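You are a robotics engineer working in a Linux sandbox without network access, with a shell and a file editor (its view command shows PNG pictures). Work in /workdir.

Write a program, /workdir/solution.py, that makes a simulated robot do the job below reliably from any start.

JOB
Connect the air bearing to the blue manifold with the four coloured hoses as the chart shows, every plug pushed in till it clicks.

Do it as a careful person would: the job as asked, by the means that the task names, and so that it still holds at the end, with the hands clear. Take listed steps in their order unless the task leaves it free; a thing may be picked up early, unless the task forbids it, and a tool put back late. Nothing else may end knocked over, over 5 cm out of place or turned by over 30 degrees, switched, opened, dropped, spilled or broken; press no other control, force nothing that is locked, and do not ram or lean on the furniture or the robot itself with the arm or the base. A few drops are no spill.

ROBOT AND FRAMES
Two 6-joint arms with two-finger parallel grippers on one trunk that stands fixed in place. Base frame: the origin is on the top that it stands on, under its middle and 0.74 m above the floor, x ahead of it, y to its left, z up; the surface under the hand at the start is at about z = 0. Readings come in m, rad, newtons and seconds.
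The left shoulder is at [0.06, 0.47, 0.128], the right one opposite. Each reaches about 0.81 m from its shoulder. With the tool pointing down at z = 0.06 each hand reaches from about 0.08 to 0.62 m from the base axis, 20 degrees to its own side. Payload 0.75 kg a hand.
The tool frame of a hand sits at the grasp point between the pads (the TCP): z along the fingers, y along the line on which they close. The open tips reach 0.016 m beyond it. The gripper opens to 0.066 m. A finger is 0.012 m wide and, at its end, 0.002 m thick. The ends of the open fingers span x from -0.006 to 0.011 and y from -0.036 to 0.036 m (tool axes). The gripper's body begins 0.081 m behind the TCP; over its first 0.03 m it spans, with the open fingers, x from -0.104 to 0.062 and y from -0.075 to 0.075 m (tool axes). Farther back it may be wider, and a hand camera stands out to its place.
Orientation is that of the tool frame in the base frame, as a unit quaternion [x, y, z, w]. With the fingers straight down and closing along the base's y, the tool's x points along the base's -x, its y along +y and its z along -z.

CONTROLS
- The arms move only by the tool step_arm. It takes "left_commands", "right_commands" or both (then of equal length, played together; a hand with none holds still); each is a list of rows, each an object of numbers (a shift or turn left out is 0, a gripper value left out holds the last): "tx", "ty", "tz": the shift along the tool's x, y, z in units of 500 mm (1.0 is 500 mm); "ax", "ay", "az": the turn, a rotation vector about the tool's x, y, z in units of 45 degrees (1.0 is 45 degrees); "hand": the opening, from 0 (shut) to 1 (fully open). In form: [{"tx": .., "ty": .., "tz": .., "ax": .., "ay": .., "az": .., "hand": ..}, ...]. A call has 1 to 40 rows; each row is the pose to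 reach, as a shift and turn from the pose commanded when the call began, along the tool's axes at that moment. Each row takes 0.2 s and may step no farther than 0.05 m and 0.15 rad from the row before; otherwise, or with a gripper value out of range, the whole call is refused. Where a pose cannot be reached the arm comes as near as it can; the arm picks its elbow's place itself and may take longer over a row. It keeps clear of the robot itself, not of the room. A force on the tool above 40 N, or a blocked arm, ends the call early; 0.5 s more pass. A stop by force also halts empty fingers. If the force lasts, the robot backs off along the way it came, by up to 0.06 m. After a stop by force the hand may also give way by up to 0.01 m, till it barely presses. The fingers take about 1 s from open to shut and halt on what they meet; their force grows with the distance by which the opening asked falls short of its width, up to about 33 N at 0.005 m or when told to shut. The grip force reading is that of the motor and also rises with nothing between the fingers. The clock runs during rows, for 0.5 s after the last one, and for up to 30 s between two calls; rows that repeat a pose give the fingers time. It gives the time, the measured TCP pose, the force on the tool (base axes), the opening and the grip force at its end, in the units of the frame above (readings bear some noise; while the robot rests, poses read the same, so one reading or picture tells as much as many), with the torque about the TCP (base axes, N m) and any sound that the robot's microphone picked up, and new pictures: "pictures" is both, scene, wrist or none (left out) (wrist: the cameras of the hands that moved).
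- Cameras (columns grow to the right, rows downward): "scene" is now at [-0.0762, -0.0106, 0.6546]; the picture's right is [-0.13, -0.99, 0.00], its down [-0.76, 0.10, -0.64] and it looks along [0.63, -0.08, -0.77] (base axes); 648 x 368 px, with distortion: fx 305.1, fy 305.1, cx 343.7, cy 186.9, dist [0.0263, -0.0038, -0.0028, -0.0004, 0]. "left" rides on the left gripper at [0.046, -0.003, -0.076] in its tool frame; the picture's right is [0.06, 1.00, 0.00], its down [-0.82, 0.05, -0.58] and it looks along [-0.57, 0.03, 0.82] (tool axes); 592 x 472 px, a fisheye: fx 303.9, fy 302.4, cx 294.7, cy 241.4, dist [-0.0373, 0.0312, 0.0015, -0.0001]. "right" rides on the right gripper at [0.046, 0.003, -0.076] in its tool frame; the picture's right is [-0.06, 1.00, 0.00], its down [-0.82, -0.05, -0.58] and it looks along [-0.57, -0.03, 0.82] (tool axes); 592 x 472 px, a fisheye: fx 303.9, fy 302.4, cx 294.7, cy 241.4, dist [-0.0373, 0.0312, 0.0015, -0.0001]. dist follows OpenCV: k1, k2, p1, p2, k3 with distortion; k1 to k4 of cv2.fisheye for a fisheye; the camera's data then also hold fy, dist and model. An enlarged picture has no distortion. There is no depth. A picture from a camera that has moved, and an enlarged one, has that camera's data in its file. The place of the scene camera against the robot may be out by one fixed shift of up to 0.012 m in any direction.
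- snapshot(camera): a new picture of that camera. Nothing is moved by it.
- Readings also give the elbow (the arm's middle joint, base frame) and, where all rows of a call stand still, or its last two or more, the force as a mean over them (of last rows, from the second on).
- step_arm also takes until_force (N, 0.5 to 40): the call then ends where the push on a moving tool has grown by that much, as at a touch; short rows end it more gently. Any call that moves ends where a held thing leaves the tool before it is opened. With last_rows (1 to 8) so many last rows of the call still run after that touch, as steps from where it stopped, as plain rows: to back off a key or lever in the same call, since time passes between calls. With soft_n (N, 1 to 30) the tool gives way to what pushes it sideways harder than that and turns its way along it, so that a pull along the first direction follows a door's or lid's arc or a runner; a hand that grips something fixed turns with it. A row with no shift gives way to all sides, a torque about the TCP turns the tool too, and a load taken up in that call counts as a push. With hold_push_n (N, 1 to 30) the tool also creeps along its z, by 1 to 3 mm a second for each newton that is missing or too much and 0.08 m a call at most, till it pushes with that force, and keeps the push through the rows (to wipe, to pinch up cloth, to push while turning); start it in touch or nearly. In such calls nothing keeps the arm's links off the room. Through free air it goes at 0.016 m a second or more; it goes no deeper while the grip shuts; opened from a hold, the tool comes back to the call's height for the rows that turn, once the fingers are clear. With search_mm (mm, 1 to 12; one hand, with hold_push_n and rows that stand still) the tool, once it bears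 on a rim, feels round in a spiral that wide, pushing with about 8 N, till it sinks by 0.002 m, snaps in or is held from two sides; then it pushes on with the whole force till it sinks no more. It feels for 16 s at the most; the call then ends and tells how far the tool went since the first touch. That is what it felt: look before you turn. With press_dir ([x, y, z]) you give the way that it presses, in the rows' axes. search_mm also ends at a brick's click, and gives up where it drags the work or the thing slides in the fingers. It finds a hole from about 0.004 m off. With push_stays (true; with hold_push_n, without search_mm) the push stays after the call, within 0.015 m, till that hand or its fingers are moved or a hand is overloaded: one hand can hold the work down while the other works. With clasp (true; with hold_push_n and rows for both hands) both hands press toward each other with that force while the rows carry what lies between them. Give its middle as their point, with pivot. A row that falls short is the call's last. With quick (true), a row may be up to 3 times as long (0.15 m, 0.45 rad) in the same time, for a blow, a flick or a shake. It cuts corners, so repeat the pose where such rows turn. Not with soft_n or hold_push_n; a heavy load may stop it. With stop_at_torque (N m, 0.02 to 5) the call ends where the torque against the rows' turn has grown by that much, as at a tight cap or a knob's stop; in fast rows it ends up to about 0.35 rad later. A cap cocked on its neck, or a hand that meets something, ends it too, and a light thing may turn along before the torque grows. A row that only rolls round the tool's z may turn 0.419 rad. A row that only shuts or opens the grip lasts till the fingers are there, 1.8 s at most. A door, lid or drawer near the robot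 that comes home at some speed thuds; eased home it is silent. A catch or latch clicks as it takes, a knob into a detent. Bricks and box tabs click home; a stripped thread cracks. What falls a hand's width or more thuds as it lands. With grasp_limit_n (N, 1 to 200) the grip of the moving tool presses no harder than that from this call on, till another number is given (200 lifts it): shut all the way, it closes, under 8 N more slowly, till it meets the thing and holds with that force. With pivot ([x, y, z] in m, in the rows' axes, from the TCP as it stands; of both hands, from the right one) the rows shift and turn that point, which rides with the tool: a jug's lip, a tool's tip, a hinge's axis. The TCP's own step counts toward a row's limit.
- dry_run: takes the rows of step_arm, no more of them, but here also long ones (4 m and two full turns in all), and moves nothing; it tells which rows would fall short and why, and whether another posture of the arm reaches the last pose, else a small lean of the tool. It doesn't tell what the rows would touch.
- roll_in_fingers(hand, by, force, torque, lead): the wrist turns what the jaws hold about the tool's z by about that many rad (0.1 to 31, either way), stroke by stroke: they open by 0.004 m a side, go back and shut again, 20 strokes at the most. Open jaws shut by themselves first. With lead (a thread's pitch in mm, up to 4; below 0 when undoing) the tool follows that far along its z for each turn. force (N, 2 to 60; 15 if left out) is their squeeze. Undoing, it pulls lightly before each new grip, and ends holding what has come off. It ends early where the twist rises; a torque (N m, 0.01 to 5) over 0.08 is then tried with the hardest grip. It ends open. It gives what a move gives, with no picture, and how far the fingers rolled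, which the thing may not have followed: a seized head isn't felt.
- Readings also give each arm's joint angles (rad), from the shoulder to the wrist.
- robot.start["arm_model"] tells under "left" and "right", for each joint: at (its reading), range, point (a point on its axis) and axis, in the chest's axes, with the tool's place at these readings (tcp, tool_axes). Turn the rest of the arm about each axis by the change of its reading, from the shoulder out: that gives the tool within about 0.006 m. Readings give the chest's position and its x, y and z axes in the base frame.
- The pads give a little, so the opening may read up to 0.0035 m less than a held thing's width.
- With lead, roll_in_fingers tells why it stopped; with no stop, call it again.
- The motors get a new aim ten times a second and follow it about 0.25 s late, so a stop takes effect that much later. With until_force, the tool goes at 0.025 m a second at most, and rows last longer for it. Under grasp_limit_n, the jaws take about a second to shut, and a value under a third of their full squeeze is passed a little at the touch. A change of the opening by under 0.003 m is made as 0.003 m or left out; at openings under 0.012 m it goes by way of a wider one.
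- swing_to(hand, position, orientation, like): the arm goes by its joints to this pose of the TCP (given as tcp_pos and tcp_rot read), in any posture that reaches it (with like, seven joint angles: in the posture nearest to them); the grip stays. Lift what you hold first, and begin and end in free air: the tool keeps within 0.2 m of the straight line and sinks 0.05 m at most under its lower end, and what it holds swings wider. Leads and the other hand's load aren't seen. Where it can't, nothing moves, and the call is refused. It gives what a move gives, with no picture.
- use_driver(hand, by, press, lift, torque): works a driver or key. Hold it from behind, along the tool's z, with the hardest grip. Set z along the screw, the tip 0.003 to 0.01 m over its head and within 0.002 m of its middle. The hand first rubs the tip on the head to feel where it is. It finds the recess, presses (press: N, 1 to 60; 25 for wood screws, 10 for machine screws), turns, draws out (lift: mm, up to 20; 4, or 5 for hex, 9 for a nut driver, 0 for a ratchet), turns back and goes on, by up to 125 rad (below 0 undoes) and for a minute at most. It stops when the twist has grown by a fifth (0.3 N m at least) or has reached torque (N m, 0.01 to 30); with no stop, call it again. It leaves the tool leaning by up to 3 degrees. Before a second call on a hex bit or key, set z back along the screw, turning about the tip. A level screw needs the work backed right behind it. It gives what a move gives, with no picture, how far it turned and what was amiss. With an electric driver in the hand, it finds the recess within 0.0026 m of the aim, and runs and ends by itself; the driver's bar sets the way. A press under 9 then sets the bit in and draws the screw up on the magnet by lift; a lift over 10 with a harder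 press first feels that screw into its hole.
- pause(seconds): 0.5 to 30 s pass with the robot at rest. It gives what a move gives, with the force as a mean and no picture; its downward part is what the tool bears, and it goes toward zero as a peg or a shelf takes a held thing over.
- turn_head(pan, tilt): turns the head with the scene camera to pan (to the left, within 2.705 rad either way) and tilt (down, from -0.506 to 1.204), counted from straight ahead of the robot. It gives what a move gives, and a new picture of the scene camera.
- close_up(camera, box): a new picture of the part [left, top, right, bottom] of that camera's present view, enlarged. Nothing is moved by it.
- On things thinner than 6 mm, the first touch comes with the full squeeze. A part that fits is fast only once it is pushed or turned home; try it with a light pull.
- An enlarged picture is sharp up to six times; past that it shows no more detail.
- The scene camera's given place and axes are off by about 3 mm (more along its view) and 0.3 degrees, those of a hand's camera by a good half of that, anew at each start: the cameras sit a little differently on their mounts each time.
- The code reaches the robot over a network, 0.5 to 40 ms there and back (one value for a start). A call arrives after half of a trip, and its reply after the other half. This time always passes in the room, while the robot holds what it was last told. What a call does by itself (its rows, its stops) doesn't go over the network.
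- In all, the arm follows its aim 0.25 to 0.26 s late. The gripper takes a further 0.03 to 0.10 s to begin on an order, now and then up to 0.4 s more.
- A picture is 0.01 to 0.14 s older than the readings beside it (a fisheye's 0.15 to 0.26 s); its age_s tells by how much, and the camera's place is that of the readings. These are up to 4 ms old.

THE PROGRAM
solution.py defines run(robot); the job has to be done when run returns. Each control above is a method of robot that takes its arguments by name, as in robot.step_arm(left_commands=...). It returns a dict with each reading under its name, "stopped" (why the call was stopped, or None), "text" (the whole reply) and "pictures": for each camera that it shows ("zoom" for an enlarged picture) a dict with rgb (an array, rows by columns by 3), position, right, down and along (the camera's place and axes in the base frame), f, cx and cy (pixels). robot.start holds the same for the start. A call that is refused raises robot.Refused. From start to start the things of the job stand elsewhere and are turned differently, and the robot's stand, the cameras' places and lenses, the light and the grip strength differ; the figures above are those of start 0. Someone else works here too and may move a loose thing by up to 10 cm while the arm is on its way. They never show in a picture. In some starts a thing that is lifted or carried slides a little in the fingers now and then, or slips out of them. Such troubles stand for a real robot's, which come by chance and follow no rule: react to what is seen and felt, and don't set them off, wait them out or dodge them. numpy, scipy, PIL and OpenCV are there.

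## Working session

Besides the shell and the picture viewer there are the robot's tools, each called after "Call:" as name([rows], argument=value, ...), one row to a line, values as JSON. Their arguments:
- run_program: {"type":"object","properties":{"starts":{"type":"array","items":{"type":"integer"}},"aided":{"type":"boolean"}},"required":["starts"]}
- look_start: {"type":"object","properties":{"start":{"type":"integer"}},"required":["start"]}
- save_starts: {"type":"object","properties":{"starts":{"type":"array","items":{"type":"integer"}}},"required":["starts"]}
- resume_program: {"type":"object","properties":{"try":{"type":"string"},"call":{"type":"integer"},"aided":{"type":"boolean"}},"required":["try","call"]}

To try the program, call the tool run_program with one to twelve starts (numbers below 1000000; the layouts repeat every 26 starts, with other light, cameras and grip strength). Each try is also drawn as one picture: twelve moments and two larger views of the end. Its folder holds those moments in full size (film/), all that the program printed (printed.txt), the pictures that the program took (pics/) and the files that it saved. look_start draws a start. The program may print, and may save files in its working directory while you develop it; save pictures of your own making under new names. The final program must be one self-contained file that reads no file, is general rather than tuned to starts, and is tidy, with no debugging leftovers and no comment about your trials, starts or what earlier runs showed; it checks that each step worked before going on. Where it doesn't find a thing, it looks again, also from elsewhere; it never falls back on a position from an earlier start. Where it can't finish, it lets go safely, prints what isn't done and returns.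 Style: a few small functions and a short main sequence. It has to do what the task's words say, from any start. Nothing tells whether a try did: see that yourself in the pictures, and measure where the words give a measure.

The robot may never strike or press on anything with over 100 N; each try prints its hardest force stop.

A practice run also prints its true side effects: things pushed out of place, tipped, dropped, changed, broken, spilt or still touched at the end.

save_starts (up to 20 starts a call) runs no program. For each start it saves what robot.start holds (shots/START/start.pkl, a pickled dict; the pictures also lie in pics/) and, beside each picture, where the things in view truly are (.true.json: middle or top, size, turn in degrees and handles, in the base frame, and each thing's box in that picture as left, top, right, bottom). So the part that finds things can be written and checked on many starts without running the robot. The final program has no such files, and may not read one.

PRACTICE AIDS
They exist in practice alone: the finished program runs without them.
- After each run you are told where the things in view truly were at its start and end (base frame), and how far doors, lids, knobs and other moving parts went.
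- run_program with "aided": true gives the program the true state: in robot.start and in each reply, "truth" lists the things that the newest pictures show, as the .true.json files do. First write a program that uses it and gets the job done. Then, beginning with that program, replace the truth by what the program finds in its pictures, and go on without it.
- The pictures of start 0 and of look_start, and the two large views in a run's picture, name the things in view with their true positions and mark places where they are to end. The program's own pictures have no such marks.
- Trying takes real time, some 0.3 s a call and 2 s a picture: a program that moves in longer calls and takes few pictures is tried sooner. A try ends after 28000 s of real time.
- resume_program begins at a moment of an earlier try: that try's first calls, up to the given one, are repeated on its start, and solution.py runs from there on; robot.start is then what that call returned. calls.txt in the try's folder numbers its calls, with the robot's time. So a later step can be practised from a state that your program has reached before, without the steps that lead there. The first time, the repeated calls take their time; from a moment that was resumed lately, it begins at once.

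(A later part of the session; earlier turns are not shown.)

Call:
run_program(starts=[15,19,22,25,8,18,24,26,27,28,29,30])

```text
start 15: the program ran to its end; ended at 870 s after 870 calls; force stops 0; side effects: none; picture: runs/049_start15/film.png
truly, at the start (base frame, m): blue test hose middle [0.401, 0.314, 0.004]; blue hose plug middle [0.344, 0.236, 0.008], turned 150.0 degrees; blue hose plug middle [0.405, 0.217, 0.008], turned 161.0 degrees; yellow test hose middle [0.153, -0.267, 0.004]; yellow hose plug middle [0.084, -0.199, 0.008], turned -156.0 degrees; yellow hose plug middle [0.141, -0.171, 0.008], turned 31.0 degrees; red test hose middle [0.122, 0.299, 0.004]; red hose plug middle [0.072, 0.216, 0.008], turned -11.0 degrees; red hose plug middle [0.135, 0.203, 0.008], turned 167.0 degrees; green test hose middle [0.273, -0.309, 0.004]; green hose plug middle [0.234, -0.22, 0.008], turned -179.0 degrees; green hose plug middle [0.298, -0.216, 0.008], turned 137.0 degrees; hose chart middle [0.505, -0.105, 0.133], turned -89.0 degrees
truly, at the end (base frame, m): blue test hose middle [0.319, 0.022, 0.133]; blue hose plug middle [0.333, 0.085, 0.046], turned 168.0 degrees; blue hose plug middle [0.291, -0.035, 0.046], turned 152.0 degrees; yellow test hose middle [0.256, 0.025, 0.131]; yellow hose plug middle [0.207, -0.035, 0.046], turned 11.0 degrees; yellow hose plug middle [0.291, 0.085, 0.046], turned 17.0 degrees; red test hose middle [0.284, 0.022, 0.131]; red hose plug middle [0.333, -0.035, 0.046], turned 23.0 degrees; red hose plug middle [0.249, 0.085, 0.046], turned 12.0 degrees; green test hose middle [0.231, 0.023, 0.133]; green hose plug middle [0.207, 0.085, 0.046], turned -145.0 degrees; green hose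 plug middle [0.249, -0.035, 0.046], turned -156.0 degrees
t=638 Looking: PULLED green left True
t=650 Looking: EMPTY socket green ['right']
t=650 Looking: revisit green right
t=680 Looking: DROP right [ 0.249 -0.156  0.371]
t=684 Starting over: slip.
t=706 Looking: DROP right [ 0.247 -0.152  0.456]
t=711 Trying again: slip.
t=711 Starting over: the green hose has slipped out of the fingers.
t=726 Starting over: the fingers missed the green plug.
t=745 Starting over: the fingers missed the green plug.
t=870 All four hoses are connected.

start 19: the program ran to its end; ended at 910 s after 928 calls; force stops 0; side effects: none; picture: runs/049_start19/film.png
truly, at the start (base frame, m): blue test hose middle [0.372, 0.153, 0.004]; blue hose plug middle [0.364, 0.056, 0.008], turned -178.0 degrees; blue hose plug middle [0.426, 0.072, 0.008], turned -167.0 degrees; yellow test hose middle [0.293, -0.486, 0.004]; yellow hose plug middle [0.222, -0.421, 0.008], turned -155.0 degrees; yellow hose plug middle [0.278, -0.391, 0.008], turned 33.0 degrees; red test hose middle [0.2, 0.092, 0.004]; red hose plug middle [0.124, 0.032, 0.008], turned -32.0 degrees; red hose plug middle [0.178, -0.003, 0.008], turned 146.0 degrees; green test hose middle [0.382, -0.492, 0.004]; green hose plug middle [0.337, -0.406, 0.008], turned -176.0 degrees; green hose plug middle [0.401, -0.397, 0.008], turned -179.0 degrees; hose chart middle [0.582, -0.124, 0.133], turned -91.0 degrees
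truly, at the end (base frame, m): blue test hose middle [0.354, -0.074, 0.133]; blue hose plug middle [0.341, -0.135, 0.046], turned 19.0 degrees; blue hose plug middle [0.383, -0.015, 0.046], turned 12.0 degrees; yellow test hose middle [0.304, -0.076, 0.131]; yellow hose plug middle [0.257, -0.135, 0.046], turned 8.0 degrees; yellow hose plug middle [0.341, -0.015, 0.046], turned -26.0 degrees; red test hose middle [0.341, -0.079, 0.132]; red hose plug middle [0.299, -0.015, 0.046], turned -180.0 degrees; red hose plug middle [0.383, -0.135, 0.046], turned -161.0 degrees; green test hose middle [0.27, -0.077, 0.133]; green hose plug middle [0.257, -0.015, 0.046], turned 163.0 degrees; green hose plug middle [0.299, -0.135, 0.046], turned 170.0 degrees
t=16 Looking: DROP left [0.124 0.03  0.163]
t=20 Starting over: slip.
t=54 Looking: DROP left [0.247 0.152 0.446]
t=57 Trying again: slip.
t=57 Starting over: the red hose has slipped out of the fingers.
t=361 Looking: PULLED yellow right True
t=372 Looking: EMPTY socket yellow ['left']
t=372 Looking: revisit yellow left
t=910 All four hoses are connected.

start 22: the program ran to its end; ended at 837 s after 779 calls; force stops 0; side effects: none; picture: runs/049_start22/film.png
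truly, at the start (base frame, m): blue test hose middle [0.336, 0.239, 0.004]; blue hose plug middle [0.354, 0.144, 0.008], turned -163.0 degrees; blue hose plug middle [0.409, 0.176, 0.008], turned -151.0 degrees; yellow test hose middle [0.064, -0.267, 0.004]; yellow hose plug middle [0.085, -0.173, 0.008], turned 145.0 degrees; yellow hose plug middle [0.14, -0.207, 0.008], turned -22.0 degrees; red test hose middle [0.181, 0.292, 0.004]; red hose plug middle [0.167, 0.196, 0.008], turned 11.0 degrees; red hose plug middle [0.23, 0.208, 0.008], turned -171.0 degrees; green test hose middle [0.269, -0.358, 0.004]; green hose plug middle [0.299, -0.266, 0.008], turned 139.0 degrees; green hose plug middle [0.35, -0.305, 0.008], turned 136.0 degrees; hose chart middle [0.516, -0.096, 0.133], turned -89.0 degrees
truly, at the end (base frame, m): blue test hose middle [0.253, 0.024, 0.133]; blue hose plug middle [0.241, -0.035, 0.046], turned 13.0 degrees; blue hose plug middle [0.283, 0.085, 0.046], turned 18.0 degrees; yellow test hose middle [0.185, 0.01, 0.141]; yellow hose plug middle [0.157, -0.035, 0.046], turned 26.0 degrees; yellow hose plug middle [0.209, 0.073, 0.061], turned -11.0 degrees; red test hose middle [0.226, 0.02, 0.129]; red hose plug middle [0.283, -0.035, 0.046], turned 18.0 degrees; red hose plug middle [0.199, 0.085, 0.046], turned 28.0 degrees; green test hose middle [0.189, 0.028, 0.133]; green hose plug middle [0.199, -0.035, 0.046], turned 11.0 degrees; green hose plug middle [0.157, 0.085, 0.046], turned 18.0 degrees
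t=23 Looking: DROP left [0.209 0.239 0.338]
t=27 Starting over: slip.
t=45 Starting over: the fingers missed the red plug.
t=72 Looking: DROP left [0.247 0.274 0.339]
t=76 Starting over: slip.
t=391 Looking: PULLED yellow left True
t=402 Looking: revisit yellow left
t=418 Starting over: the fingers missed the yellow plug.
t=425 Looking: revisit yellow left
t=441 Starting over: the fingers missed the yellow plug.
t=448 Looking: revisit yellow left
t=461 Starting over: the fingers missed the yellow plug.
t=752 Looking: revisit yellow left
t=766 Starting over: the fingers missed the yellow plug.
t=772 Looking: revisit yellow left
t=789 Starting over: the fingers missed the yellow plug.
t=796 Looking: revisit yellow left
t=810 Starting over: the fingers missed the yellow plug.
t=817 Looking: revisit yellow left
t=830 Starting over: the fingers missed the yellow plug.
t=837 Not connected: yellow

start 25: the program ran to its end; ended at 914 s after 868 calls; force stops 6, the hardest at 40 N; side effects: none; picture: runs/049_start25/film.png
truly, at the start (base frame, m): blue test hose middle [0.349, 0.212, 0.004]; blue hose plug middle [0.317, 0.121, 0.008], turned 167.0 degrees; blue hose plug middle [0.381, 0.12, 0.008], turned 179.0 degrees; yellow test hose middle [0.294, -0.394, 0.004]; yellow hose plug middle [0.253, -0.306, 0.008], turned -177.0 degrees; yellow hose plug middle [0.317, -0.299, 0.008], turned 10.0 degrees; red test hose middle [0.261, 0.206, 0.004]; red hose plug middle [0.189, 0.141, 0.008], turned -28.0 degrees; red hose plug middle [0.246, 0.111, 0.008], turned 150.0 degrees; green test hose middle [0.537, -0.37, 0.004]; green hose plug middle [0.458, -0.314, 0.008], turned -149.0 degrees; green hose plug middle [0.51, -0.277, 0.008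], turned -152.0 degrees; hose chart middle [0.57, -0.007, 0.133], turned -98.0 degrees
truly, at the end (base frame, m): blue test hose middle [0.384, -0.05, 0.13]; blue hose plug middle [0.377, 0.035, 0.057], turned 136.0 degrees; blue hose plug middle [0.341, -0.085, 0.046], turned 158.0 degrees; yellow test hose middle [0.293, -0.022, 0.131]; yellow hose plug middle [0.341, 0.035, 0.046], turned 157.0 degrees; yellow hose plug middle [0.257, -0.085, 0.046], turned 164.0 degrees; red test hose middle [0.345, -0.024, 0.132]; red hose plug middle [0.299, 0.035, 0.046], turned -155.0 degrees; red hose plug middle [0.383, -0.085, 0.046], turned -141.0 degrees; green test hose middle [0.268, -0.027, 0.133]; green hose plug middle [0.257, 0.035, 0.046], turned 156.0 degrees; green hose plug middle [0.299, -0.085, 0.046], turned 166.0 degrees
t=69 Looking: DROP right [ 0.251 -0.151  0.407]
t=73 Trying again: slip.
t=73 Starting over: the red hose has slipped out of the fingers.
t=116 Looking: DROP left [0.249 0.151 0.409]
t=120 Trying again: slip.
t=120 Starting over: the red hose has slipped out of the fingers.
t=581 Looking: PULLED blue left True
t=591 Looking: revisit blue left
t=633 Trying again: the blue plug's socket is not in view.
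t=638 Trying again: the blue plug's socket is not in view.
t=650 Trying again: the blue plug's socket is not in view.
t=652 Trying again: the blue plug's socket is not in view.
t=654 Trying again: the blue plug's socket is not in view.
t=664 Looking: revisit blue left
t=673 Starting over: a move was stopped (stopped in row 4 (left hand): the force on the tool passed its limit at 40 N (the readings are from after the stop); the commanded pose is now the measured one).
t=681 Looking: revisit blue left
t=690 Starting over: a move was stopped (stopped in row 3 (left hand): the force on the tool passed its limit at 40 N (the readings are from after the stop); the commanded pose is now the measured one).
t=845 Looking: revisit blue left
t=854 Starting over: a move was stopped (stopped in row 3 (left hand): the force on the tool passed its limit at 40 N (the readings are from after the stop); the commanded pose is now the measured one).
t=862 Looking: revisit blue left
t=871 Starting over: a move was stopped (stopped in row 3 (left hand): the force on the tool passed its limit at 40 N (the readings are from after the stop); the commanded pose is now the measured one).
t=879 Looking: revisit blue left
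t=888 Starting over: a move was stopped (stopped in row 3 (left hand): the force on the tool passed its limit at 40 N (the readings are from after the stop); the commanded pose is now the measured one).
t=897 Looking: revisit blue left
t=906 Starting over: a move was stopped (stopped in row 3 (left hand): the force on the tool passed its limit at 40 N (the readings are from after the stop); the commanded pose is now the measured one).
t=914 Not connected: blue

start 8: the program ran to its end; ended at 932 s after 874 calls; force stops 0; side effects: none; picture: runs/049_start8/film.png
truly, at the start (base frame, m): blue test hose middle [0.369, 0.256, 0.004]; blue hose plug middle [0.3, 0.188, 0.008], turned 142.0 degrees; blue hose plug middle [0.358, 0.16, 0.008], turned 153.0 degrees; yellow test hose middle [0.115, -0.3, 0.004]; yellow hose plug middle [0.081, -0.21, 0.008], turned 178.0 degrees; yellow hose plug middle [0.144, -0.208, 0.008], turned 6.0 degrees; red test hose middle [0.22, 0.053, 0.027]; red hose plug middle [0.128, 0.029, 0.008], turned -37.0 degrees; red hose plug middle [0.18, -0.013, 0.008], turned -28.0 degrees; green test hose middle [0.349, -0.361, 0.004]; green hose plug middle [0.32, -0.268, 0.008], turned 174.0 degrees; green hose plug middle [0.384, -0.27, 0.008], turned 171.0 degrees; hose chart middle [0.529, -0.03, 0.133], turned -92.0 degrees
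truly, at the end (base frame, m): blue test hose middle [0.305, -0.025, 0.133]; blue hose plug middle [0.291, -0.085, 0.046], turned 38.0 degrees; blue hose plug middle [0.333, 0.035, 0.046], turned 9.0 degrees; yellow test hose middle [0.243, -0.023, 0.132]; yellow hose plug middle [0.291, 0.035, 0.046], turned 179.0 degrees; yellow hose plug middle [0.207, -0.085, 0.046], turned 173.0 degrees; red test hose middle [0.256, -0.038, 0.107]; red hose plug middle [0.249, 0.035, 0.046], turned -166.0 degrees; red hose plug middle [0.333, -0.085, 0.046], turned 130.0 degrees; green test hose middle [0.222, -0.023, 0.133]; green hose plug middle [0.207, 0.035, 0.046], turned -178.0 degrees; green hose plug middle [0.249, -0.085, 0.046], turned 165.0 degrees
t=20 Looking: DROP left [0.194 0.153 0.335]
t=24 Starting over: slip.
t=42 Looking: DROP left [0.245 0.225 0.338]
t=46 Starting over: slip.
t=121 Trying again: the hand pushes the red hose away.
t=151 Trying again: the red plug is not where it was expected.
t=185 Trying again: the hand pushes the red hose away.
t=238 Trying again: the hand pushes the red hose away.
t=795 Looking: PULLED green left True
t=805 Looking: EMPTY socket green ['right']
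t=805 Looking: revisit green right
t=932 All four hoses are connected.

start 18: the program ran to its end; ended at 771 s after 773 calls; force stops 0; side effects: none; picture: runs/049_start18/film.png
truly, at the start (base frame, m): blue test hose middle [0.298, 0.245, 0.004]; blue hose plug middle [0.329, 0.15, 0.008], turned -145.0 degrees; blue hose plug middle [0.388, 0.203, 0.008], turned -136.0 degrees; yellow test hose middle [0.232, -0.392, 0.004]; yellow hose plug middle [0.187, -0.306, 0.008], turned -175.0 degrees; yellow hose plug middle [0.251, -0.297, 0.008], turned 12.0 degrees; red test hose middle [0.216, 0.306, 0.009]; red hose plug middle [0.193, 0.226, 0.01], turned -169.0 degrees; red hose plug middle [0.219, 0.217, 0.008], turned 177.0 degrees; green test hose middle [0.474, -0.33, 0.004]; green hose plug middle [0.437, -0.24, 0.008], turned 180.0 degrees; green hose plug middle [0.501, -0.237, 0.008], turned 176.0 degrees; hose chart middle [0.586, 0.092, 0.133], turned -98.0 degrees
truly, at the end (base frame, m): blue test hose middle [0.351, 0.025, 0.133]; blue hose plug middle [0.341, -0.035, 0.046], turned 20.0 degrees; blue hose plug middle [0.383, 0.085, 0.046], turned 17.0 degrees; yellow test hose middle [0.306, 0.024, 0.131]; yellow hose plug middle [0.257, -0.035, 0.046], turned 9.0 degrees; yellow hose plug middle [0.341, 0.085, 0.046], turned -9.0 degrees; red test hose middle [0.333, 0.022, 0.131]; red hose plug middle [0.383, -0.035, 0.046], turned 8.0 degrees; red hose plug middle [0.299, 0.085, 0.046], turned 1.0 degrees; green test hose middle [0.265, 0.022, 0.132]; green hose plug middle [0.257, 0.085, 0.046], turned 160.0 degrees; green hose plug middle [0.299, -0.035, 0.046], turned 155.0 degrees
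t=339 Looking: PULLED yellow right True
t=349 Looking: EMPTY socket yellow ['left']
t=349 Looking: revisit yellow left
t=771 All four hoses are connected.

start 24: the program ran to its end; ended at 814 s after 817 calls; force stops 0; side effects: none; picture: runs/049_start24/film.png
truly, at the start (base frame, m): blue test hose middle [0.375, 0.138, 0.004]; blue hose plug middle [0.383, 0.042, 0.008], turned -169.0 degrees; blue hose plug middle [0.441, 0.067, 0.008], turned -158.0 degrees; yellow test hose middle [0.247, -0.472, 0.004]; yellow hose plug middle [0.196, -0.39, 0.008], turned -170.0 degrees; yellow hose plug middle [0.258, -0.376, 0.008], turned 17.0 degrees; red test hose middle [0.185, 0.134, 0.004]; red hose plug middle [0.18, 0.037, 0.008], turned 17.0 degrees; red hose plug middle [0.241, 0.055, 0.008], turned -165.0 degrees; green test hose middle [0.359, -0.457, 0.004]; green hose plug middle [0.345, -0.361, 0.008], turned 160.0 degrees; green hose plug middle [0.408, -0.374, 0.008], turned 162.0 degrees; hose chart middle [0.555, -0.203, 0.133], turned -87.0 degrees
truly, at the end (base frame, m): blue test hose middle [0.319, -0.127, 0.133]; blue hose plug middle [0.333, -0.065, 0.046], turned 165.0 degrees; blue hose plug middle [0.291, -0.185, 0.046], turned 161.0 degrees; yellow test hose middle [0.241, -0.122, 0.131]; yellow hose plug middle [0.291, -0.065, 0.046], turned 161.0 degrees; yellow hose plug middle [0.207, -0.185, 0.046], turned 168.0 degrees; red test hose middle [0.285, -0.127, 0.131]; red hose plug middle [0.333, -0.185, 0.046], turned 19.0 degrees; red hose plug middle [0.249, -0.065, 0.046], turned 16.0 degrees; green test hose middle [0.222, -0.127, 0.133]; green hose plug middle [0.207, -0.065, 0.046], turned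 -158.0 degrees; green hose plug middle [0.249, -0.185, 0.046], turned 172.0 degrees; hose chart middle [0.555, -0.203, 0.133], turned -87.0 degrees
t=341 Looking: DROP left [0.297 0.22  0.337]
t=346 Starting over: slip.
t=505 Looking: DROP right [ 0.34  -0.37   0.167]
t=509 Starting over: slip.
t=659 Looking: PULLED green right True
t=670 Looking: EMPTY socket green ['left']
t=670 Looking: revisit green left
t=814 All four hoses are connected.

start 26: the program ran to its end; ended at 854 s after 853 calls; force stops 0; side effects: none; picture: runs/049_start26/film.png
truly, at the start (base frame, m): blue test hose middle [0.381, 0.255, 0.006]; blue hose plug middle [0.427, 0.173, 0.008], turned 36.0 degrees; blue hose plug middle [0.459, 0.204, 0.008], turned 37.0 degrees; yellow test hose middle [0.245, -0.347, 0.004]; yellow hose plug middle [0.189, -0.268, 0.008], turned -167.0 degrees; yellow hose plug middle [0.251, -0.25, 0.008], turned 20.0 degrees; red test hose middle [0.312, 0.272, 0.006]; red hose plug middle [0.251, 0.196, 0.008], turned 161.0 degrees; red hose plug middle [0.317, 0.174, 0.008], turned 164.0 degrees; green test hose middle [0.389, -0.305, 0.004]; green hose plug middle [0.372, -0.209, 0.008], turned 161.0 degrees; green hose plug middle [0.436, -0.22, 0.008], turned 163.0 degrees; hose chart middle [0.617, -0.01, 0.133], turned -88.0 degrees
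truly, at the end (base frame, m): blue test hose middle [0.369, 0.023, 0.133]; blue hose plug middle [0.383, 0.085, 0.046], turned 169.0 degrees; blue hose plug middle [0.341, -0.035, 0.046], turned 163.0 degrees; yellow test hose middle [0.288, 0.027, 0.131]; yellow hose plug middle [0.341, 0.085, 0.046], turned -174.0 degrees; yellow hose plug middle [0.257, -0.035, 0.046], turned 170.0 degrees; red test hose middle [0.331, 0.022, 0.13]; red hose plug middle [0.383, -0.035, 0.046], turned 20.0 degrees; red hose plug middle [0.299, 0.085, 0.046], turned 29.0 degrees; green test hose middle [0.267, 0.024, 0.133]; green hose plug middle [0.257, 0.085, 0.046], turned 158.0 degrees; green hose plug middle [0.299, -0.035, 0.046], turned 167.0 degrees
t=20 Looking: DROP left [0.247 0.237 0.34 ]
t=24 Starting over: slip.
t=201 Looking: PULLED red right True
t=212 Looking: EMPTY socket red ['left']
t=212 Looking: revisit red left
t=394 Looking: DROP right [ 0.251 -0.27   0.34 ]
t=398 Starting over: slip.
t=854 All four hoses are connected.

start 27: the program ran to its end; ended at 1554 s after 1285 calls; force stops 6, the hardest at 40 N; side effects: ab yellow is still touched; picture: runs/049_start27/film.png
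truly, at the start (base frame, m): blue test hose middle [0.467, 0.248, 0.004]; blue hose plug middle [0.402, 0.181, 0.008], turned 146.0 degrees; blue hose plug middle [0.457, 0.15, 0.008], turned 150.0 degrees; yellow test hose middle [0.288, -0.36, 0.004]; yellow hose plug middle [0.292, -0.263, 0.008], turned 155.0 degrees; yellow hose plug middle [0.351, -0.287, 0.008], turned -17.0 degrees; red test hose middle [0.151, 0.172, 0.004]; red hose plug middle [0.15, 0.076, 0.008], turned 19.0 degrees; red hose plug middle [0.21, 0.096, 0.008], turned -163.0 degrees; green test hose middle [0.476, -0.362, 0.004]; green hose plug middle [0.45, -0.268, 0.008], turned 172.0 degrees; green hose plug middle [0.514, -0.273, 0.008], turned 169.0 degrees; hose chart middle [0.635, 0.073, 0.133], turned -80.0 degrees
truly, at the end (base frame, m): blue test hose middle [0.408, 0.028, 0.063]; blue hose plug middle [0.433, 0.085, 0.046], turned -46.0 degrees; blue hose plug middle [0.391, -0.035, 0.046], turned -37.0 degrees; yellow test hose middle [0.304, -0.439, 0.413]; yellow hose plug middle [0.284, -0.416, 0.302], turned -152.0 degrees; yellow hose plug middle [0.271, -0.523, 0.375], turned 177.0 degrees; red test hose middle [0.425, 0.04, 0.102]; red hose plug middle [0.349, 0.085, 0.046], turned 169.0 degrees; red hose plug middle [0.433, -0.035, 0.046], turned 151.0 degrees; green test hose middle [0.33, 0.025, 0.133]; green hose plug middle [0.307, 0.085, 0.046], turned -120.0 degrees; green hose plug middle [0.349, -0.035, 0.046], turned 115.0 degrees
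e force on the tool passed its limit at 40 N (the readings are from after the stop); the commanded pose is now the measured one).
t=287 Trying again: a move was stopped (stopped in row 4 (right hand): the force on the tool passed its limit at 40 N (the readings are from after the stop); the commanded pose is now the measured one).
t=289 Trying again: a move was stopped (stopped in row 4 (right hand): the force on the tool passed its limit at 40 N (the readings are from after the stop); the commanded pose is now the measured one).
t=318 Trying again: the yellow plug is not where it was expected.
t=348 Trying again: the yellow plug is not where it was expected.
t=352 Looking: DROP right [ 0.251 -0.222  0.458]
t=356 Starting over: slip.
t=367 Starting over: the yellow hose is not in view.
t=376 Starting over: the yellow hose is not in view.
t=384 Starting over: the yellow hose is not in view.
t=419 Trying again: the blue plug is not where it was expected.
t=446 Trying again: the blue plug is not where it was expected.
t=475 Trying again: the blue plug is not where it was expected.
t=482 Looking: DROP left [0.249 0.22  0.46 ]
t=486 Starting over: slip.
t=520 Trying again: the blue plug is not where it was expected.
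t=548 Trying again: the blue plug is not where it was expected.
t=576 Trying again: the blue plug is not where it was expected.
t=604 Trying again: the blue plug is not where it was expected.
t=631 Trying again: the blue plug is not where it was expected.
t=659 Trying again: the blue plug is not where it was expected.
t=687 Trying again: the blue plug is not where it was expected.
t=714 Trying again: the blue plug is not where it was expected.
t=742 Trying again: the blue plug is not where it was expected.
t=770 Trying again: the blue plug is not where it was expected.
t=798 Trying again: the blue plug is not where it was expected.
t=826 Trying again: the blue plug is not where it was expected.
t=849 Starting over: the blue plugs do not come to sit well in the fingers.
t=981 Trying again: the blue plug's socket is not in view.
t=1255 Looking: PULLED green right True
t=1265 Looking: EMPTY socket green ['left']
t=1265 Looking: revisit green left
t=1309 Trying again: the green plug is not where it was expected.
t=1528 Starting over: the yellow hose is not in view.
t=1536 Starting over: the yellow hose is not in view.
t=1544 Starting over: the yellow hose is not in view.
t=1552 Starting over: the yellow hose is not in view.
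t=1554 Not connected: yellow

start 28: the program ran to its end; ended at 902 s after 922 calls; force stops 0; side effects: none; picture: runs/049_start28/film.png
truly, at the start (base frame, m): blue test hose middle [0.482, 0.216, 0.004]; blue hose plug middle [0.439, 0.129, 0.008], turned 160.0 degrees; blue hose plug middle [0.503, 0.121, 0.008], turned 172.0 degrees; yellow test hose middle [0.29, -0.441, 0.004]; yellow hose plug middle [0.221, -0.373, 0.008], turned -157.0 degrees; yellow hose plug middle [0.279, -0.345, 0.008], turned 30.0 degrees; red test hose middle [0.25, 0.221, 0.004]; red hose plug middle [0.234, 0.125, 0.008], turned 10.0 degrees; red hose plug middle [0.297, 0.136, 0.008], turned -172.0 degrees; green test hose middle [0.376, -0.436, 0.004]; green hose plug middle [0.352, -0.342, 0.008], turned 171.0 degrees; green hose plug middle [0.416, -0.347, 0.008], turned 168.0 degrees; hose chart middle [0.64, -0.221, 0.133], turned -89.0 degrees
truly, at the end (base frame, m): blue test hose middle [0.403, -0.077, 0.132]; blue hose plug middle [0.391, -0.135, 0.046], turned -8.0 degrees; blue hose plug middle [0.433, -0.015, 0.046], turned 29.0 degrees; yellow test hose middle [0.339, -0.072, 0.131]; yellow hose plug middle [0.391, -0.015, 0.046], turned -179.0 degrees; yellow hose plug middle [0.307, -0.135, 0.046], turned 154.0 degrees; red test hose middle [0.384, -0.078, 0.131]; red hose plug middle [0.433, -0.135, 0.046], turned 19.0 degrees; red hose plug middle [0.349, -0.015, 0.046], turned 25.0 degrees; green test hose middle [0.314, -0.077, 0.132]; green hose plug middle [0.307, -0.015, 0.046], turned 171.0 degrees; green hose plug middle [0.349, -0.135, 0.046], turned 158.0 degrees
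t=20 Looking: DROP left [0.223 0.127 0.167]
t=23 Starting over: slip.
t=191 Looking: DROP right [ 0.211 -0.377  0.169]
t=195 Starting over: slip.
t=214 Starting over: the fingers missed the yellow plug.
t=573 Looking: PULLED blue right True
t=583 Looking: EMPTY socket blue ['left']
t=583 Looking: revisit blue left
t=902 All four hoses are connected.

start 29: the program ran to its end; ended at 658 s after 652 calls; force stops 0; side effects: none; picture: runs/049_start29/film.png
truly, at the start (base frame, m): blue test hose middle [0.378, 0.299, 0.004]; blue hose plug middle [0.334, 0.213, 0.008], turned 160.0 degrees; blue hose plug middle [0.398, 0.204, 0.008], turned 171.0 degrees; yellow test hose middle [0.287, -0.353, 0.004]; yellow hose plug middle [0.256, -0.262, 0.008], turned 177.0 degrees; yellow hose plug middle [0.32, -0.262, 0.008], turned 4.0 degrees; red test hose middle [0.182, 0.305, 0.004]; red hose plug middle [0.203, 0.21, 0.008], turned 33.0 degrees; red hose plug middle [0.257, 0.244, 0.008], turned -150.0 degrees; green test hose middle [0.416, -0.349, 0.004]; green hose plug middle [0.367, -0.266, 0.008], turned -173.0 degrees; green hose plug middle [0.43, -0.254, 0.008], turned -176.0 degrees; hose chart middle [0.58, 0.006, 0.133], turned -85.0 degrees
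truly, at the end (base frame, m): blue test hose middle [0.368, 0.023, 0.134]; blue hose plug middle [0.383, 0.085, 0.046], turned 172.0 degrees; blue hose plug middle [0.341, -0.035, 0.046], turned 159.0 degrees; yellow test hose middle [0.253, 0.025, 0.13]; yellow hose plug middle [0.316, 0.097, 0.058], turned 179.0 degrees; yellow hose plug middle [0.257, -0.035, 0.046], turned 156.0 degrees; red test hose middle [0.348, 0.027, 0.131]; red hose plug middle [0.299, 0.085, 0.046], turned 173.0 degrees; red hose plug middle [0.383, -0.035, 0.046], turned 162.0 degrees; green test hose middle [0.266, 0.025, 0.132]; green hose plug middle [0.257, 0.085, 0.046], turned 178.0 degrees; green hose plug middle [0.299, -0.035, 0.046], turned 162.0 degrees
t=188 Looking: DROP right [ 0.248 -0.152  0.447]
t=192 Trying again: slip.
t=192 Starting over: the yellow hose has slipped out of the fingers.
t=338 Looking: PULLED yellow left True
t=368 Looking: DROP left [0.287 0.253 0.34 ]
t=372 Starting over: slip.
t=658 All four hoses are connected.

start 30: the program ran to its end; ended at 789 s after 802 calls; force stops 0; side effects: none; picture: runs/049_start30/film.png
truly, at the start (base frame, m): blue test hose middle [0.457, 0.324, 0.004]; blue hose plug middle [0.436, 0.23, 0.008], turned 174.0 degrees; blue hose plug middle [0.5, 0.237, 0.008], turned -175.0 degrees; yellow test hose middle [0.278, -0.213, 0.004]; yellow hose plug middle [0.199, -0.157, 0.008], turned -148.0 degrees; yellow hose plug middle [0.25, -0.12, 0.008], turned 8.0 degrees; red test hose middle [0.234, 0.327, 0.004]; red hose plug middle [0.161, 0.265, 0.008], turned -30.0 degrees; red hose plug middle [0.216, 0.232, 0.008], turned 148.0 degrees; green test hose middle [0.499, -0.292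, 0.004]; green hose plug middle [0.424, -0.231, 0.008], turned -152.0 degrees; green hose plug middle [0.478, -0.198, 0.008], turned -155.0 degrees; hose chart middle [0.65, 0.021, 0.133], turned -86.0 degrees
truly, at the end (base frame, m): blue test hose middle [0.419, 0.073, 0.133]; blue hose plug middle [0.433, 0.135, 0.046], turned 169.0 degrees; blue hose plug middle [0.391, 0.015, 0.046], turned 161.0 degrees; yellow test hose middle [0.34, 0.08, 0.131]; yellow hose plug middle [0.391, 0.135, 0.046], turned 157.0 degrees; yellow hose plug middle [0.307, 0.015, 0.046], turned 151.0 degrees; red test hose middle [0.403, 0.079, 0.13]; red hose plug middle [0.349, 0.135, 0.046], turned 163.0 degrees; red hose plug middle [0.433, 0.015, 0.046], turned 152.0 degrees; green test hose middle [0.314, 0.073, 0.132]; green hose plug middle [0.307, 0.135, 0.046], turned 175.0 degrees; green hose plug middle [0.349, 0.015, 0.046], turned 155.0 degrees
t=26 Looking: DROP left [0.254 0.221 0.419]
t=30 Starting over: slip.
t=187 Looking: PULLED red left True
t=197 Looking: EMPTY socket red ['right']
t=197 Looking: revisit red right
t=361 Looking: DROP right [ 0.237 -0.239  0.342]
t=365 Starting over: slip.
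t=789 All four hoses are connected.
```

```bash
cd /workdir; grep -n "=====\|Looking\|Starting\|Trying\|snap\|unseated" runs/049_start27/log.txt | cut -c1-140 | head -30; awk '/===== yellow/{f=1} f{print; n++} n>75{exit}' runs/049_start27/log.txt | grep -v "^pic" | cut -c1-170
```

```text
6:    unseated []
10:===== red
212:   >> step_arm ['heard: snap']
241:   >> step_arm ['heard: snap']
254:    unseated []
258:===== yellow
300:Trying again: the hand pushes the yellow hose away.
397:Trying again: a move was stopped (stopped in row 8 (right hand): the force on the tool passed its limit at 40 N (the readings are from a
404:Trying again: a move was stopped (stopped in row 3 (right hand): the force on the tool passed its limit at 40 N (the readings are from a
410:Trying again: a move was stopped (stopped in row 4 (right hand): the force on the tool passed its limit at 40 N (the readings are from a
416:Trying again: a move was stopped (stopped in row 4 (right hand): the force on the tool passed its limit at 40 N (the readings are from a
422:Trying again: a move was stopped (stopped in row 4 (right hand): the force on the tool passed its limit at 40 N (the readings are from a
428:Trying again: a move was stopped (stopped in row 4 (right hand): the force on the tool passed its limit at 40 N (the readings are from a
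442:Trying again: the yellow plug is not where it was expected.
456:Trying again: the yellow plug is not where it was expected.
460:Looking: DROP right [ 0.251 -0.222  0.458]
463:Starting over: slip.
465:    unseated []
473:Starting over: the yellow hose is not in view.
475:    unseated []
483:Starting over: the yellow hose is not in view.
485:    unseated []
493:Starting over: the yellow hose is not in view.
495:    unseated []
499:===== blue
529:Trying again: the blue plug is not where it was expected.
543:Trying again: the blue plug is not where it was expected.
557:Trying again: the blue plug is not where it was expected.
562:Looking: DROP left [0.249 0.22  0.46 ]
566:Starting over: slip.
===== yellow
t=161.9 r [ 0.284 -0.36   0.271] err [-2.4 -2.3  1.2] 0.5° F [1.5, -0.4, 5.3] op 0.0654 q [-0.    1.7   1.16]
t=164.9 r [ 0.291 -0.265  0.138] err [ 1.4  0.8 -0.3] 0.2° F [2.5, 1.5, 4.5] op 0.0654 q [-0.    1.25  2.82]
    find_plug [ 0.292 -0.284 -0.   ] [0.419 0.907 0.045] moved [  2. -18.  -8.]
t=166.4 r [ 0.291 -0.283  0.06 ] err [-0.9  1.5  0.2] 0.5° F [1.2, 2.0, 4.7] op 0.0395 q [0.   0.96 2.68]
    find_plug [ 0.292 -0.277  0.003] [ 0.405  0.913 -0.04 ] moved [0. 7. 3.]
t=167.5 r [ 0.293 -0.279  0.034] err [ 0.4 -2.3  0.8] 0.4° F [2.2, 1.2, 3.8] op 0.0274 q [0.   0.88 2.68]
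    find_plug [ 0.292 -0.275  0.004] [ 0.402  0.916 -0.016] moved [-0.  2.  1.]
t=168.7 r [ 0.29  -0.276  0.032] err [-2.2 -1.2 -2.3] 0.4° F [-2.2, -2.7, 3.0] op 0.0274 q [-0.    0.87  2.69]
    find_plug [ 0.292 -0.274  0.004] [ 0.399  0.917 -0.007] moved [0. 0. 0.]
t=169.8 r [ 0.29  -0.275  0.032] err [-2.3 -1.1 -2.1] 0.5° F [-6.6, -4.5, -1.6] op 0.0274 q [0.   0.87 2.67]
    find_plug [ 0.292 -0.274  0.005] [ 0.4    0.917 -0.002] moved [-1. -0.  1.]
t=170.9 r [ 0.294 -0.274  0.024] err [1.9 0.6 1.8] 0.2° F [-3.2, -2.6, 2.9] op 0.0274 q [-0.    0.84  2.68]
t=171.8 r [ 0.295 -0.273  0.017] err [3.5 1.9 2.1] 0.7° F [2.9, 1.1, 5.0] op 0.0274 q [-0.    0.81  2.69]
t=172.7 r [ 0.294 -0.273  0.015] err [2.2 1.6 0.5] 0.4° F [3.3, 2.4, 5.6] op 0.0277 q [0.   0.81 2.68]
    grip right 0.0144 33.0
t=175.3 r [ 0.29  -0.276  0.164] err [ -5.3  -2.5 -10.8] 2.0° F [0.3, 0.9, -7.2] op 0.0144 q [0.   1.36 2.68]
t=177.1 r [ 0.269 -0.275  0.335] err [-0.7 -1.6  2.9] 1.0° F [-5.7, -5.2, -9.9] op 0.0144 q [0.   1.92 2.73]
t=180.6 r [ 0.262 -0.27   0.339] err [2.1 2.9 1.6] 0.6° F [5.4, 4.1, 4.2] op 0.0144 q [0.   1.94 1.  ]
t=184.1 r [ 0.25  -0.27   0.342] err [0.4 0.  1.5] 0.3° F [5.9, 7.6, 7.1] op 0.0144 q [ 0.    1.94 -0.77]
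t=186.4 r [ 0.249 -0.223  0.418] err [-0.9 -2.6 -1.9] 0.3° F [6.3, 3.0, 7.5] op 0.0144 q [ 0.85  1.47 -1.03]
    held_plug right p [-0.8 -1.   9.8] z [0.998 0.011 0.067] lean 86 above -0.1 ok False
t=190.0 r [ 0.249 -0.151  0.441] err [-1.1 -1.   0.2] 0.3° F [-5.8, -6.0, -11.6] op 0.0144 q [ 0.54  1.51 -0.68]
t=190.0 l [0.262 0.061 0.338] err [ 0.8  3.2 -6.8] 1.3° F [-4.0, 4.0, -1.7] op 0.0654 q [ 1.11  0.76 -1.29]
    find_plug [ 0.2  -0.08  0.31] [ 0.026 -0.259 -0.965] moved [-51.   0.  29.]
    hose_aside -0
t=195.2 l [ 0.2   -0.031  0.316] err [-0.6 -1.2 -2.3] 0.5° F [-3.4, 8.1, -3.7] op 0.0654 q [ 0.88  0.68 -0.79]
    find_plug [ 0.198 -0.078  0.3  ] [-0.003 -0.277 -0.961] moved [ -1.   2. -10.]
t=196.4 l [ 0.199 -0.059  0.309] err [0.5 0.8 0.7] 0.5° F [-4.5, 8.6, -3.2] op 0.0654 q [ 0.92  0.64 -0.79]
    find_plug [ 0.199 -0.082  0.294] [-0.029 -0.196 -0.98 ] moved [ 1. -5. -6.]
t=197.5 l [ 0.201 -0.077  0.302] err [ 0.5  0.  -0.3] 0.4° F [-4.2, 10.1, -2.3] op 0.0654 q [ 0.92  0.62 -0.78]
    find_plug [ 0.211 -0.105  0.287] [-0.028 -0.164 -0.986] moved [ 12. -22.  -7.]
Trying again: the hand pushes the yellow hose away.
t=198.9 l [ 0.202 -0.003  0.298] err [ 1.3 -6.  -3.6] 0.7° F [5.2, -9.9, 1.6] op 0.0654 q [ 1.04  0.68 -0.94]
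t=200.7 r [ 0.251 -0.219  0.46 ] err [ 0.5  0.8 -0.3] 0.4° F [5.7, 4.9, 4.8] op 0.0144 q [ 1.32  1.35 -1.26]
t=200.7 l [0.248 0.151 0.302] err [-1.5  1.1  1.9] 1.1° F [4.9, -5.9, 2.5] op 0.0654 q [ 1.02  0.96 -1.31]
t=204.0 r [ 0.251 -0.221  0.461] err [ 1.  -0.9  0.8] 0.4° F [6.4, 0.0, 6.2] op 0.0144 q [1.34 1.36 0.3 ]
t=207.3 r [ 0.25  -0.221  0.461] err [ 0.3 -0.6  0.6] 0.3° F [4.0, -0.4, 2.6] op 0.0144 q [1.34 1.36 1.87]
t=210.6 r [ 0.25  -0.22   0.458] err [-0.1  0.2 -1.8] 1.3° F [4.1, -0.5, 0.0] op 0.0144 q [1.32 1.35 0.32]
t=213.9 r [ 0.249 -0.22   0.46 ] err [-0.8  0.4 -0.3] 0.3° F [-3.2, 0.5, -5.0] op 0.0144 q [ 1.33  1.35 -1.27]
    shake_out right
    held_plug right p [-0.6 -0.8  9.9] z [0.999 0.004 0.035] lean 88 above -0.2 ok False
t=222.2 r [ 0.249 -0.15   0.443] err [-1.1  0.   0.3] 0.8° F [-6.1, -5.0, -11.4] op 0.0144 q [ 0.54  1.48 -1.57]
t=222.2 l [0.198 0.022 0.34 ] err [0.8 2.4 1.8] 0.6° F [-2.7, 7.1, -4.0] op 0.0654 q [ 0.99  0.55 -1.11]
    find_plug [ 0.185 -0.099  0.257] [-0.118 -0.15  -0.982] moved [ -3.  17. -26.]
    hose_aside 12
t=227.4 l [ 0.185 -0.049  0.264] err [-1.3  1.1 -0.9] 0.4° F [-3.7, 8.3, -3.5] op 0.0654 q [ 0.55  0.49 -0.71]
    find_plug [ 0.19  -0.091  0.254] [-0.111 -0.282 -0.953] moved [ 5.  9. -3.]
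t=228.6 l [ 0.188 -0.076  0.264] err [-2.5 -2.2  2. ] 0.2° F [-2.0, 5.6, 0.8] op 0.0654 q [ 0.88  0.36 -1.04]
    find_plug [ 0.191 -0.089  0.254] [-0.119 -0.301 -0.946] moved [1. 2. 0.]
t=229.7 l [ 0.192 -0.083  0.261] err [ 0.1  0.6 -1. ] 0.2° F [-4.3, 8.6, -2.5] op 0.0654 q [ 0.88  0.36 -1.04]
    find_plug [ 0.191 -0.089  0.254] [-0.115 -0.3   -0.947] moved [0. 0. 0.]
    grip left 0.0144 33.2
    held_plug left p [5.  0.6 7.2] z [ 0.73  -0.053  0.682] lean 47 above 8.5 ok True
    held_plug right p [-0.5 -0.9 10.3] z [0.999 0.008 0.049] lean 87 above -0.0 ok False
t=233.8 l [0.254 0.077 0.294] err [ 3.7 -2.5 -5.8] 0.7° F [6.4, -7.7, 1.0] op 0.0144 q [ 0.8   0.83 -1.04]
t=233.8 r [ 0.25  -0.082  0.304] err [-0.4 -1.9  4.2] 0.8° F [1.2, -0.4, 5.1] op 0.0144 q [ 0.77  0.86 -1.03]
t=235.9 l [0.25  0.153 0.414] err [-0.3  2.6  7.2] 0.6° F [-5.4, 10.0, -13.0] op 0.0144 q [ 0.12  2.14 -0.52]
t=235.9 r [0.256 0.082 0.24 ] err [-0.4  1.2 -7. ] 0.8° F [-4.1, -10.3, -0.2] op 0.0144 q [ 1.7   0.49 -1.86]
```

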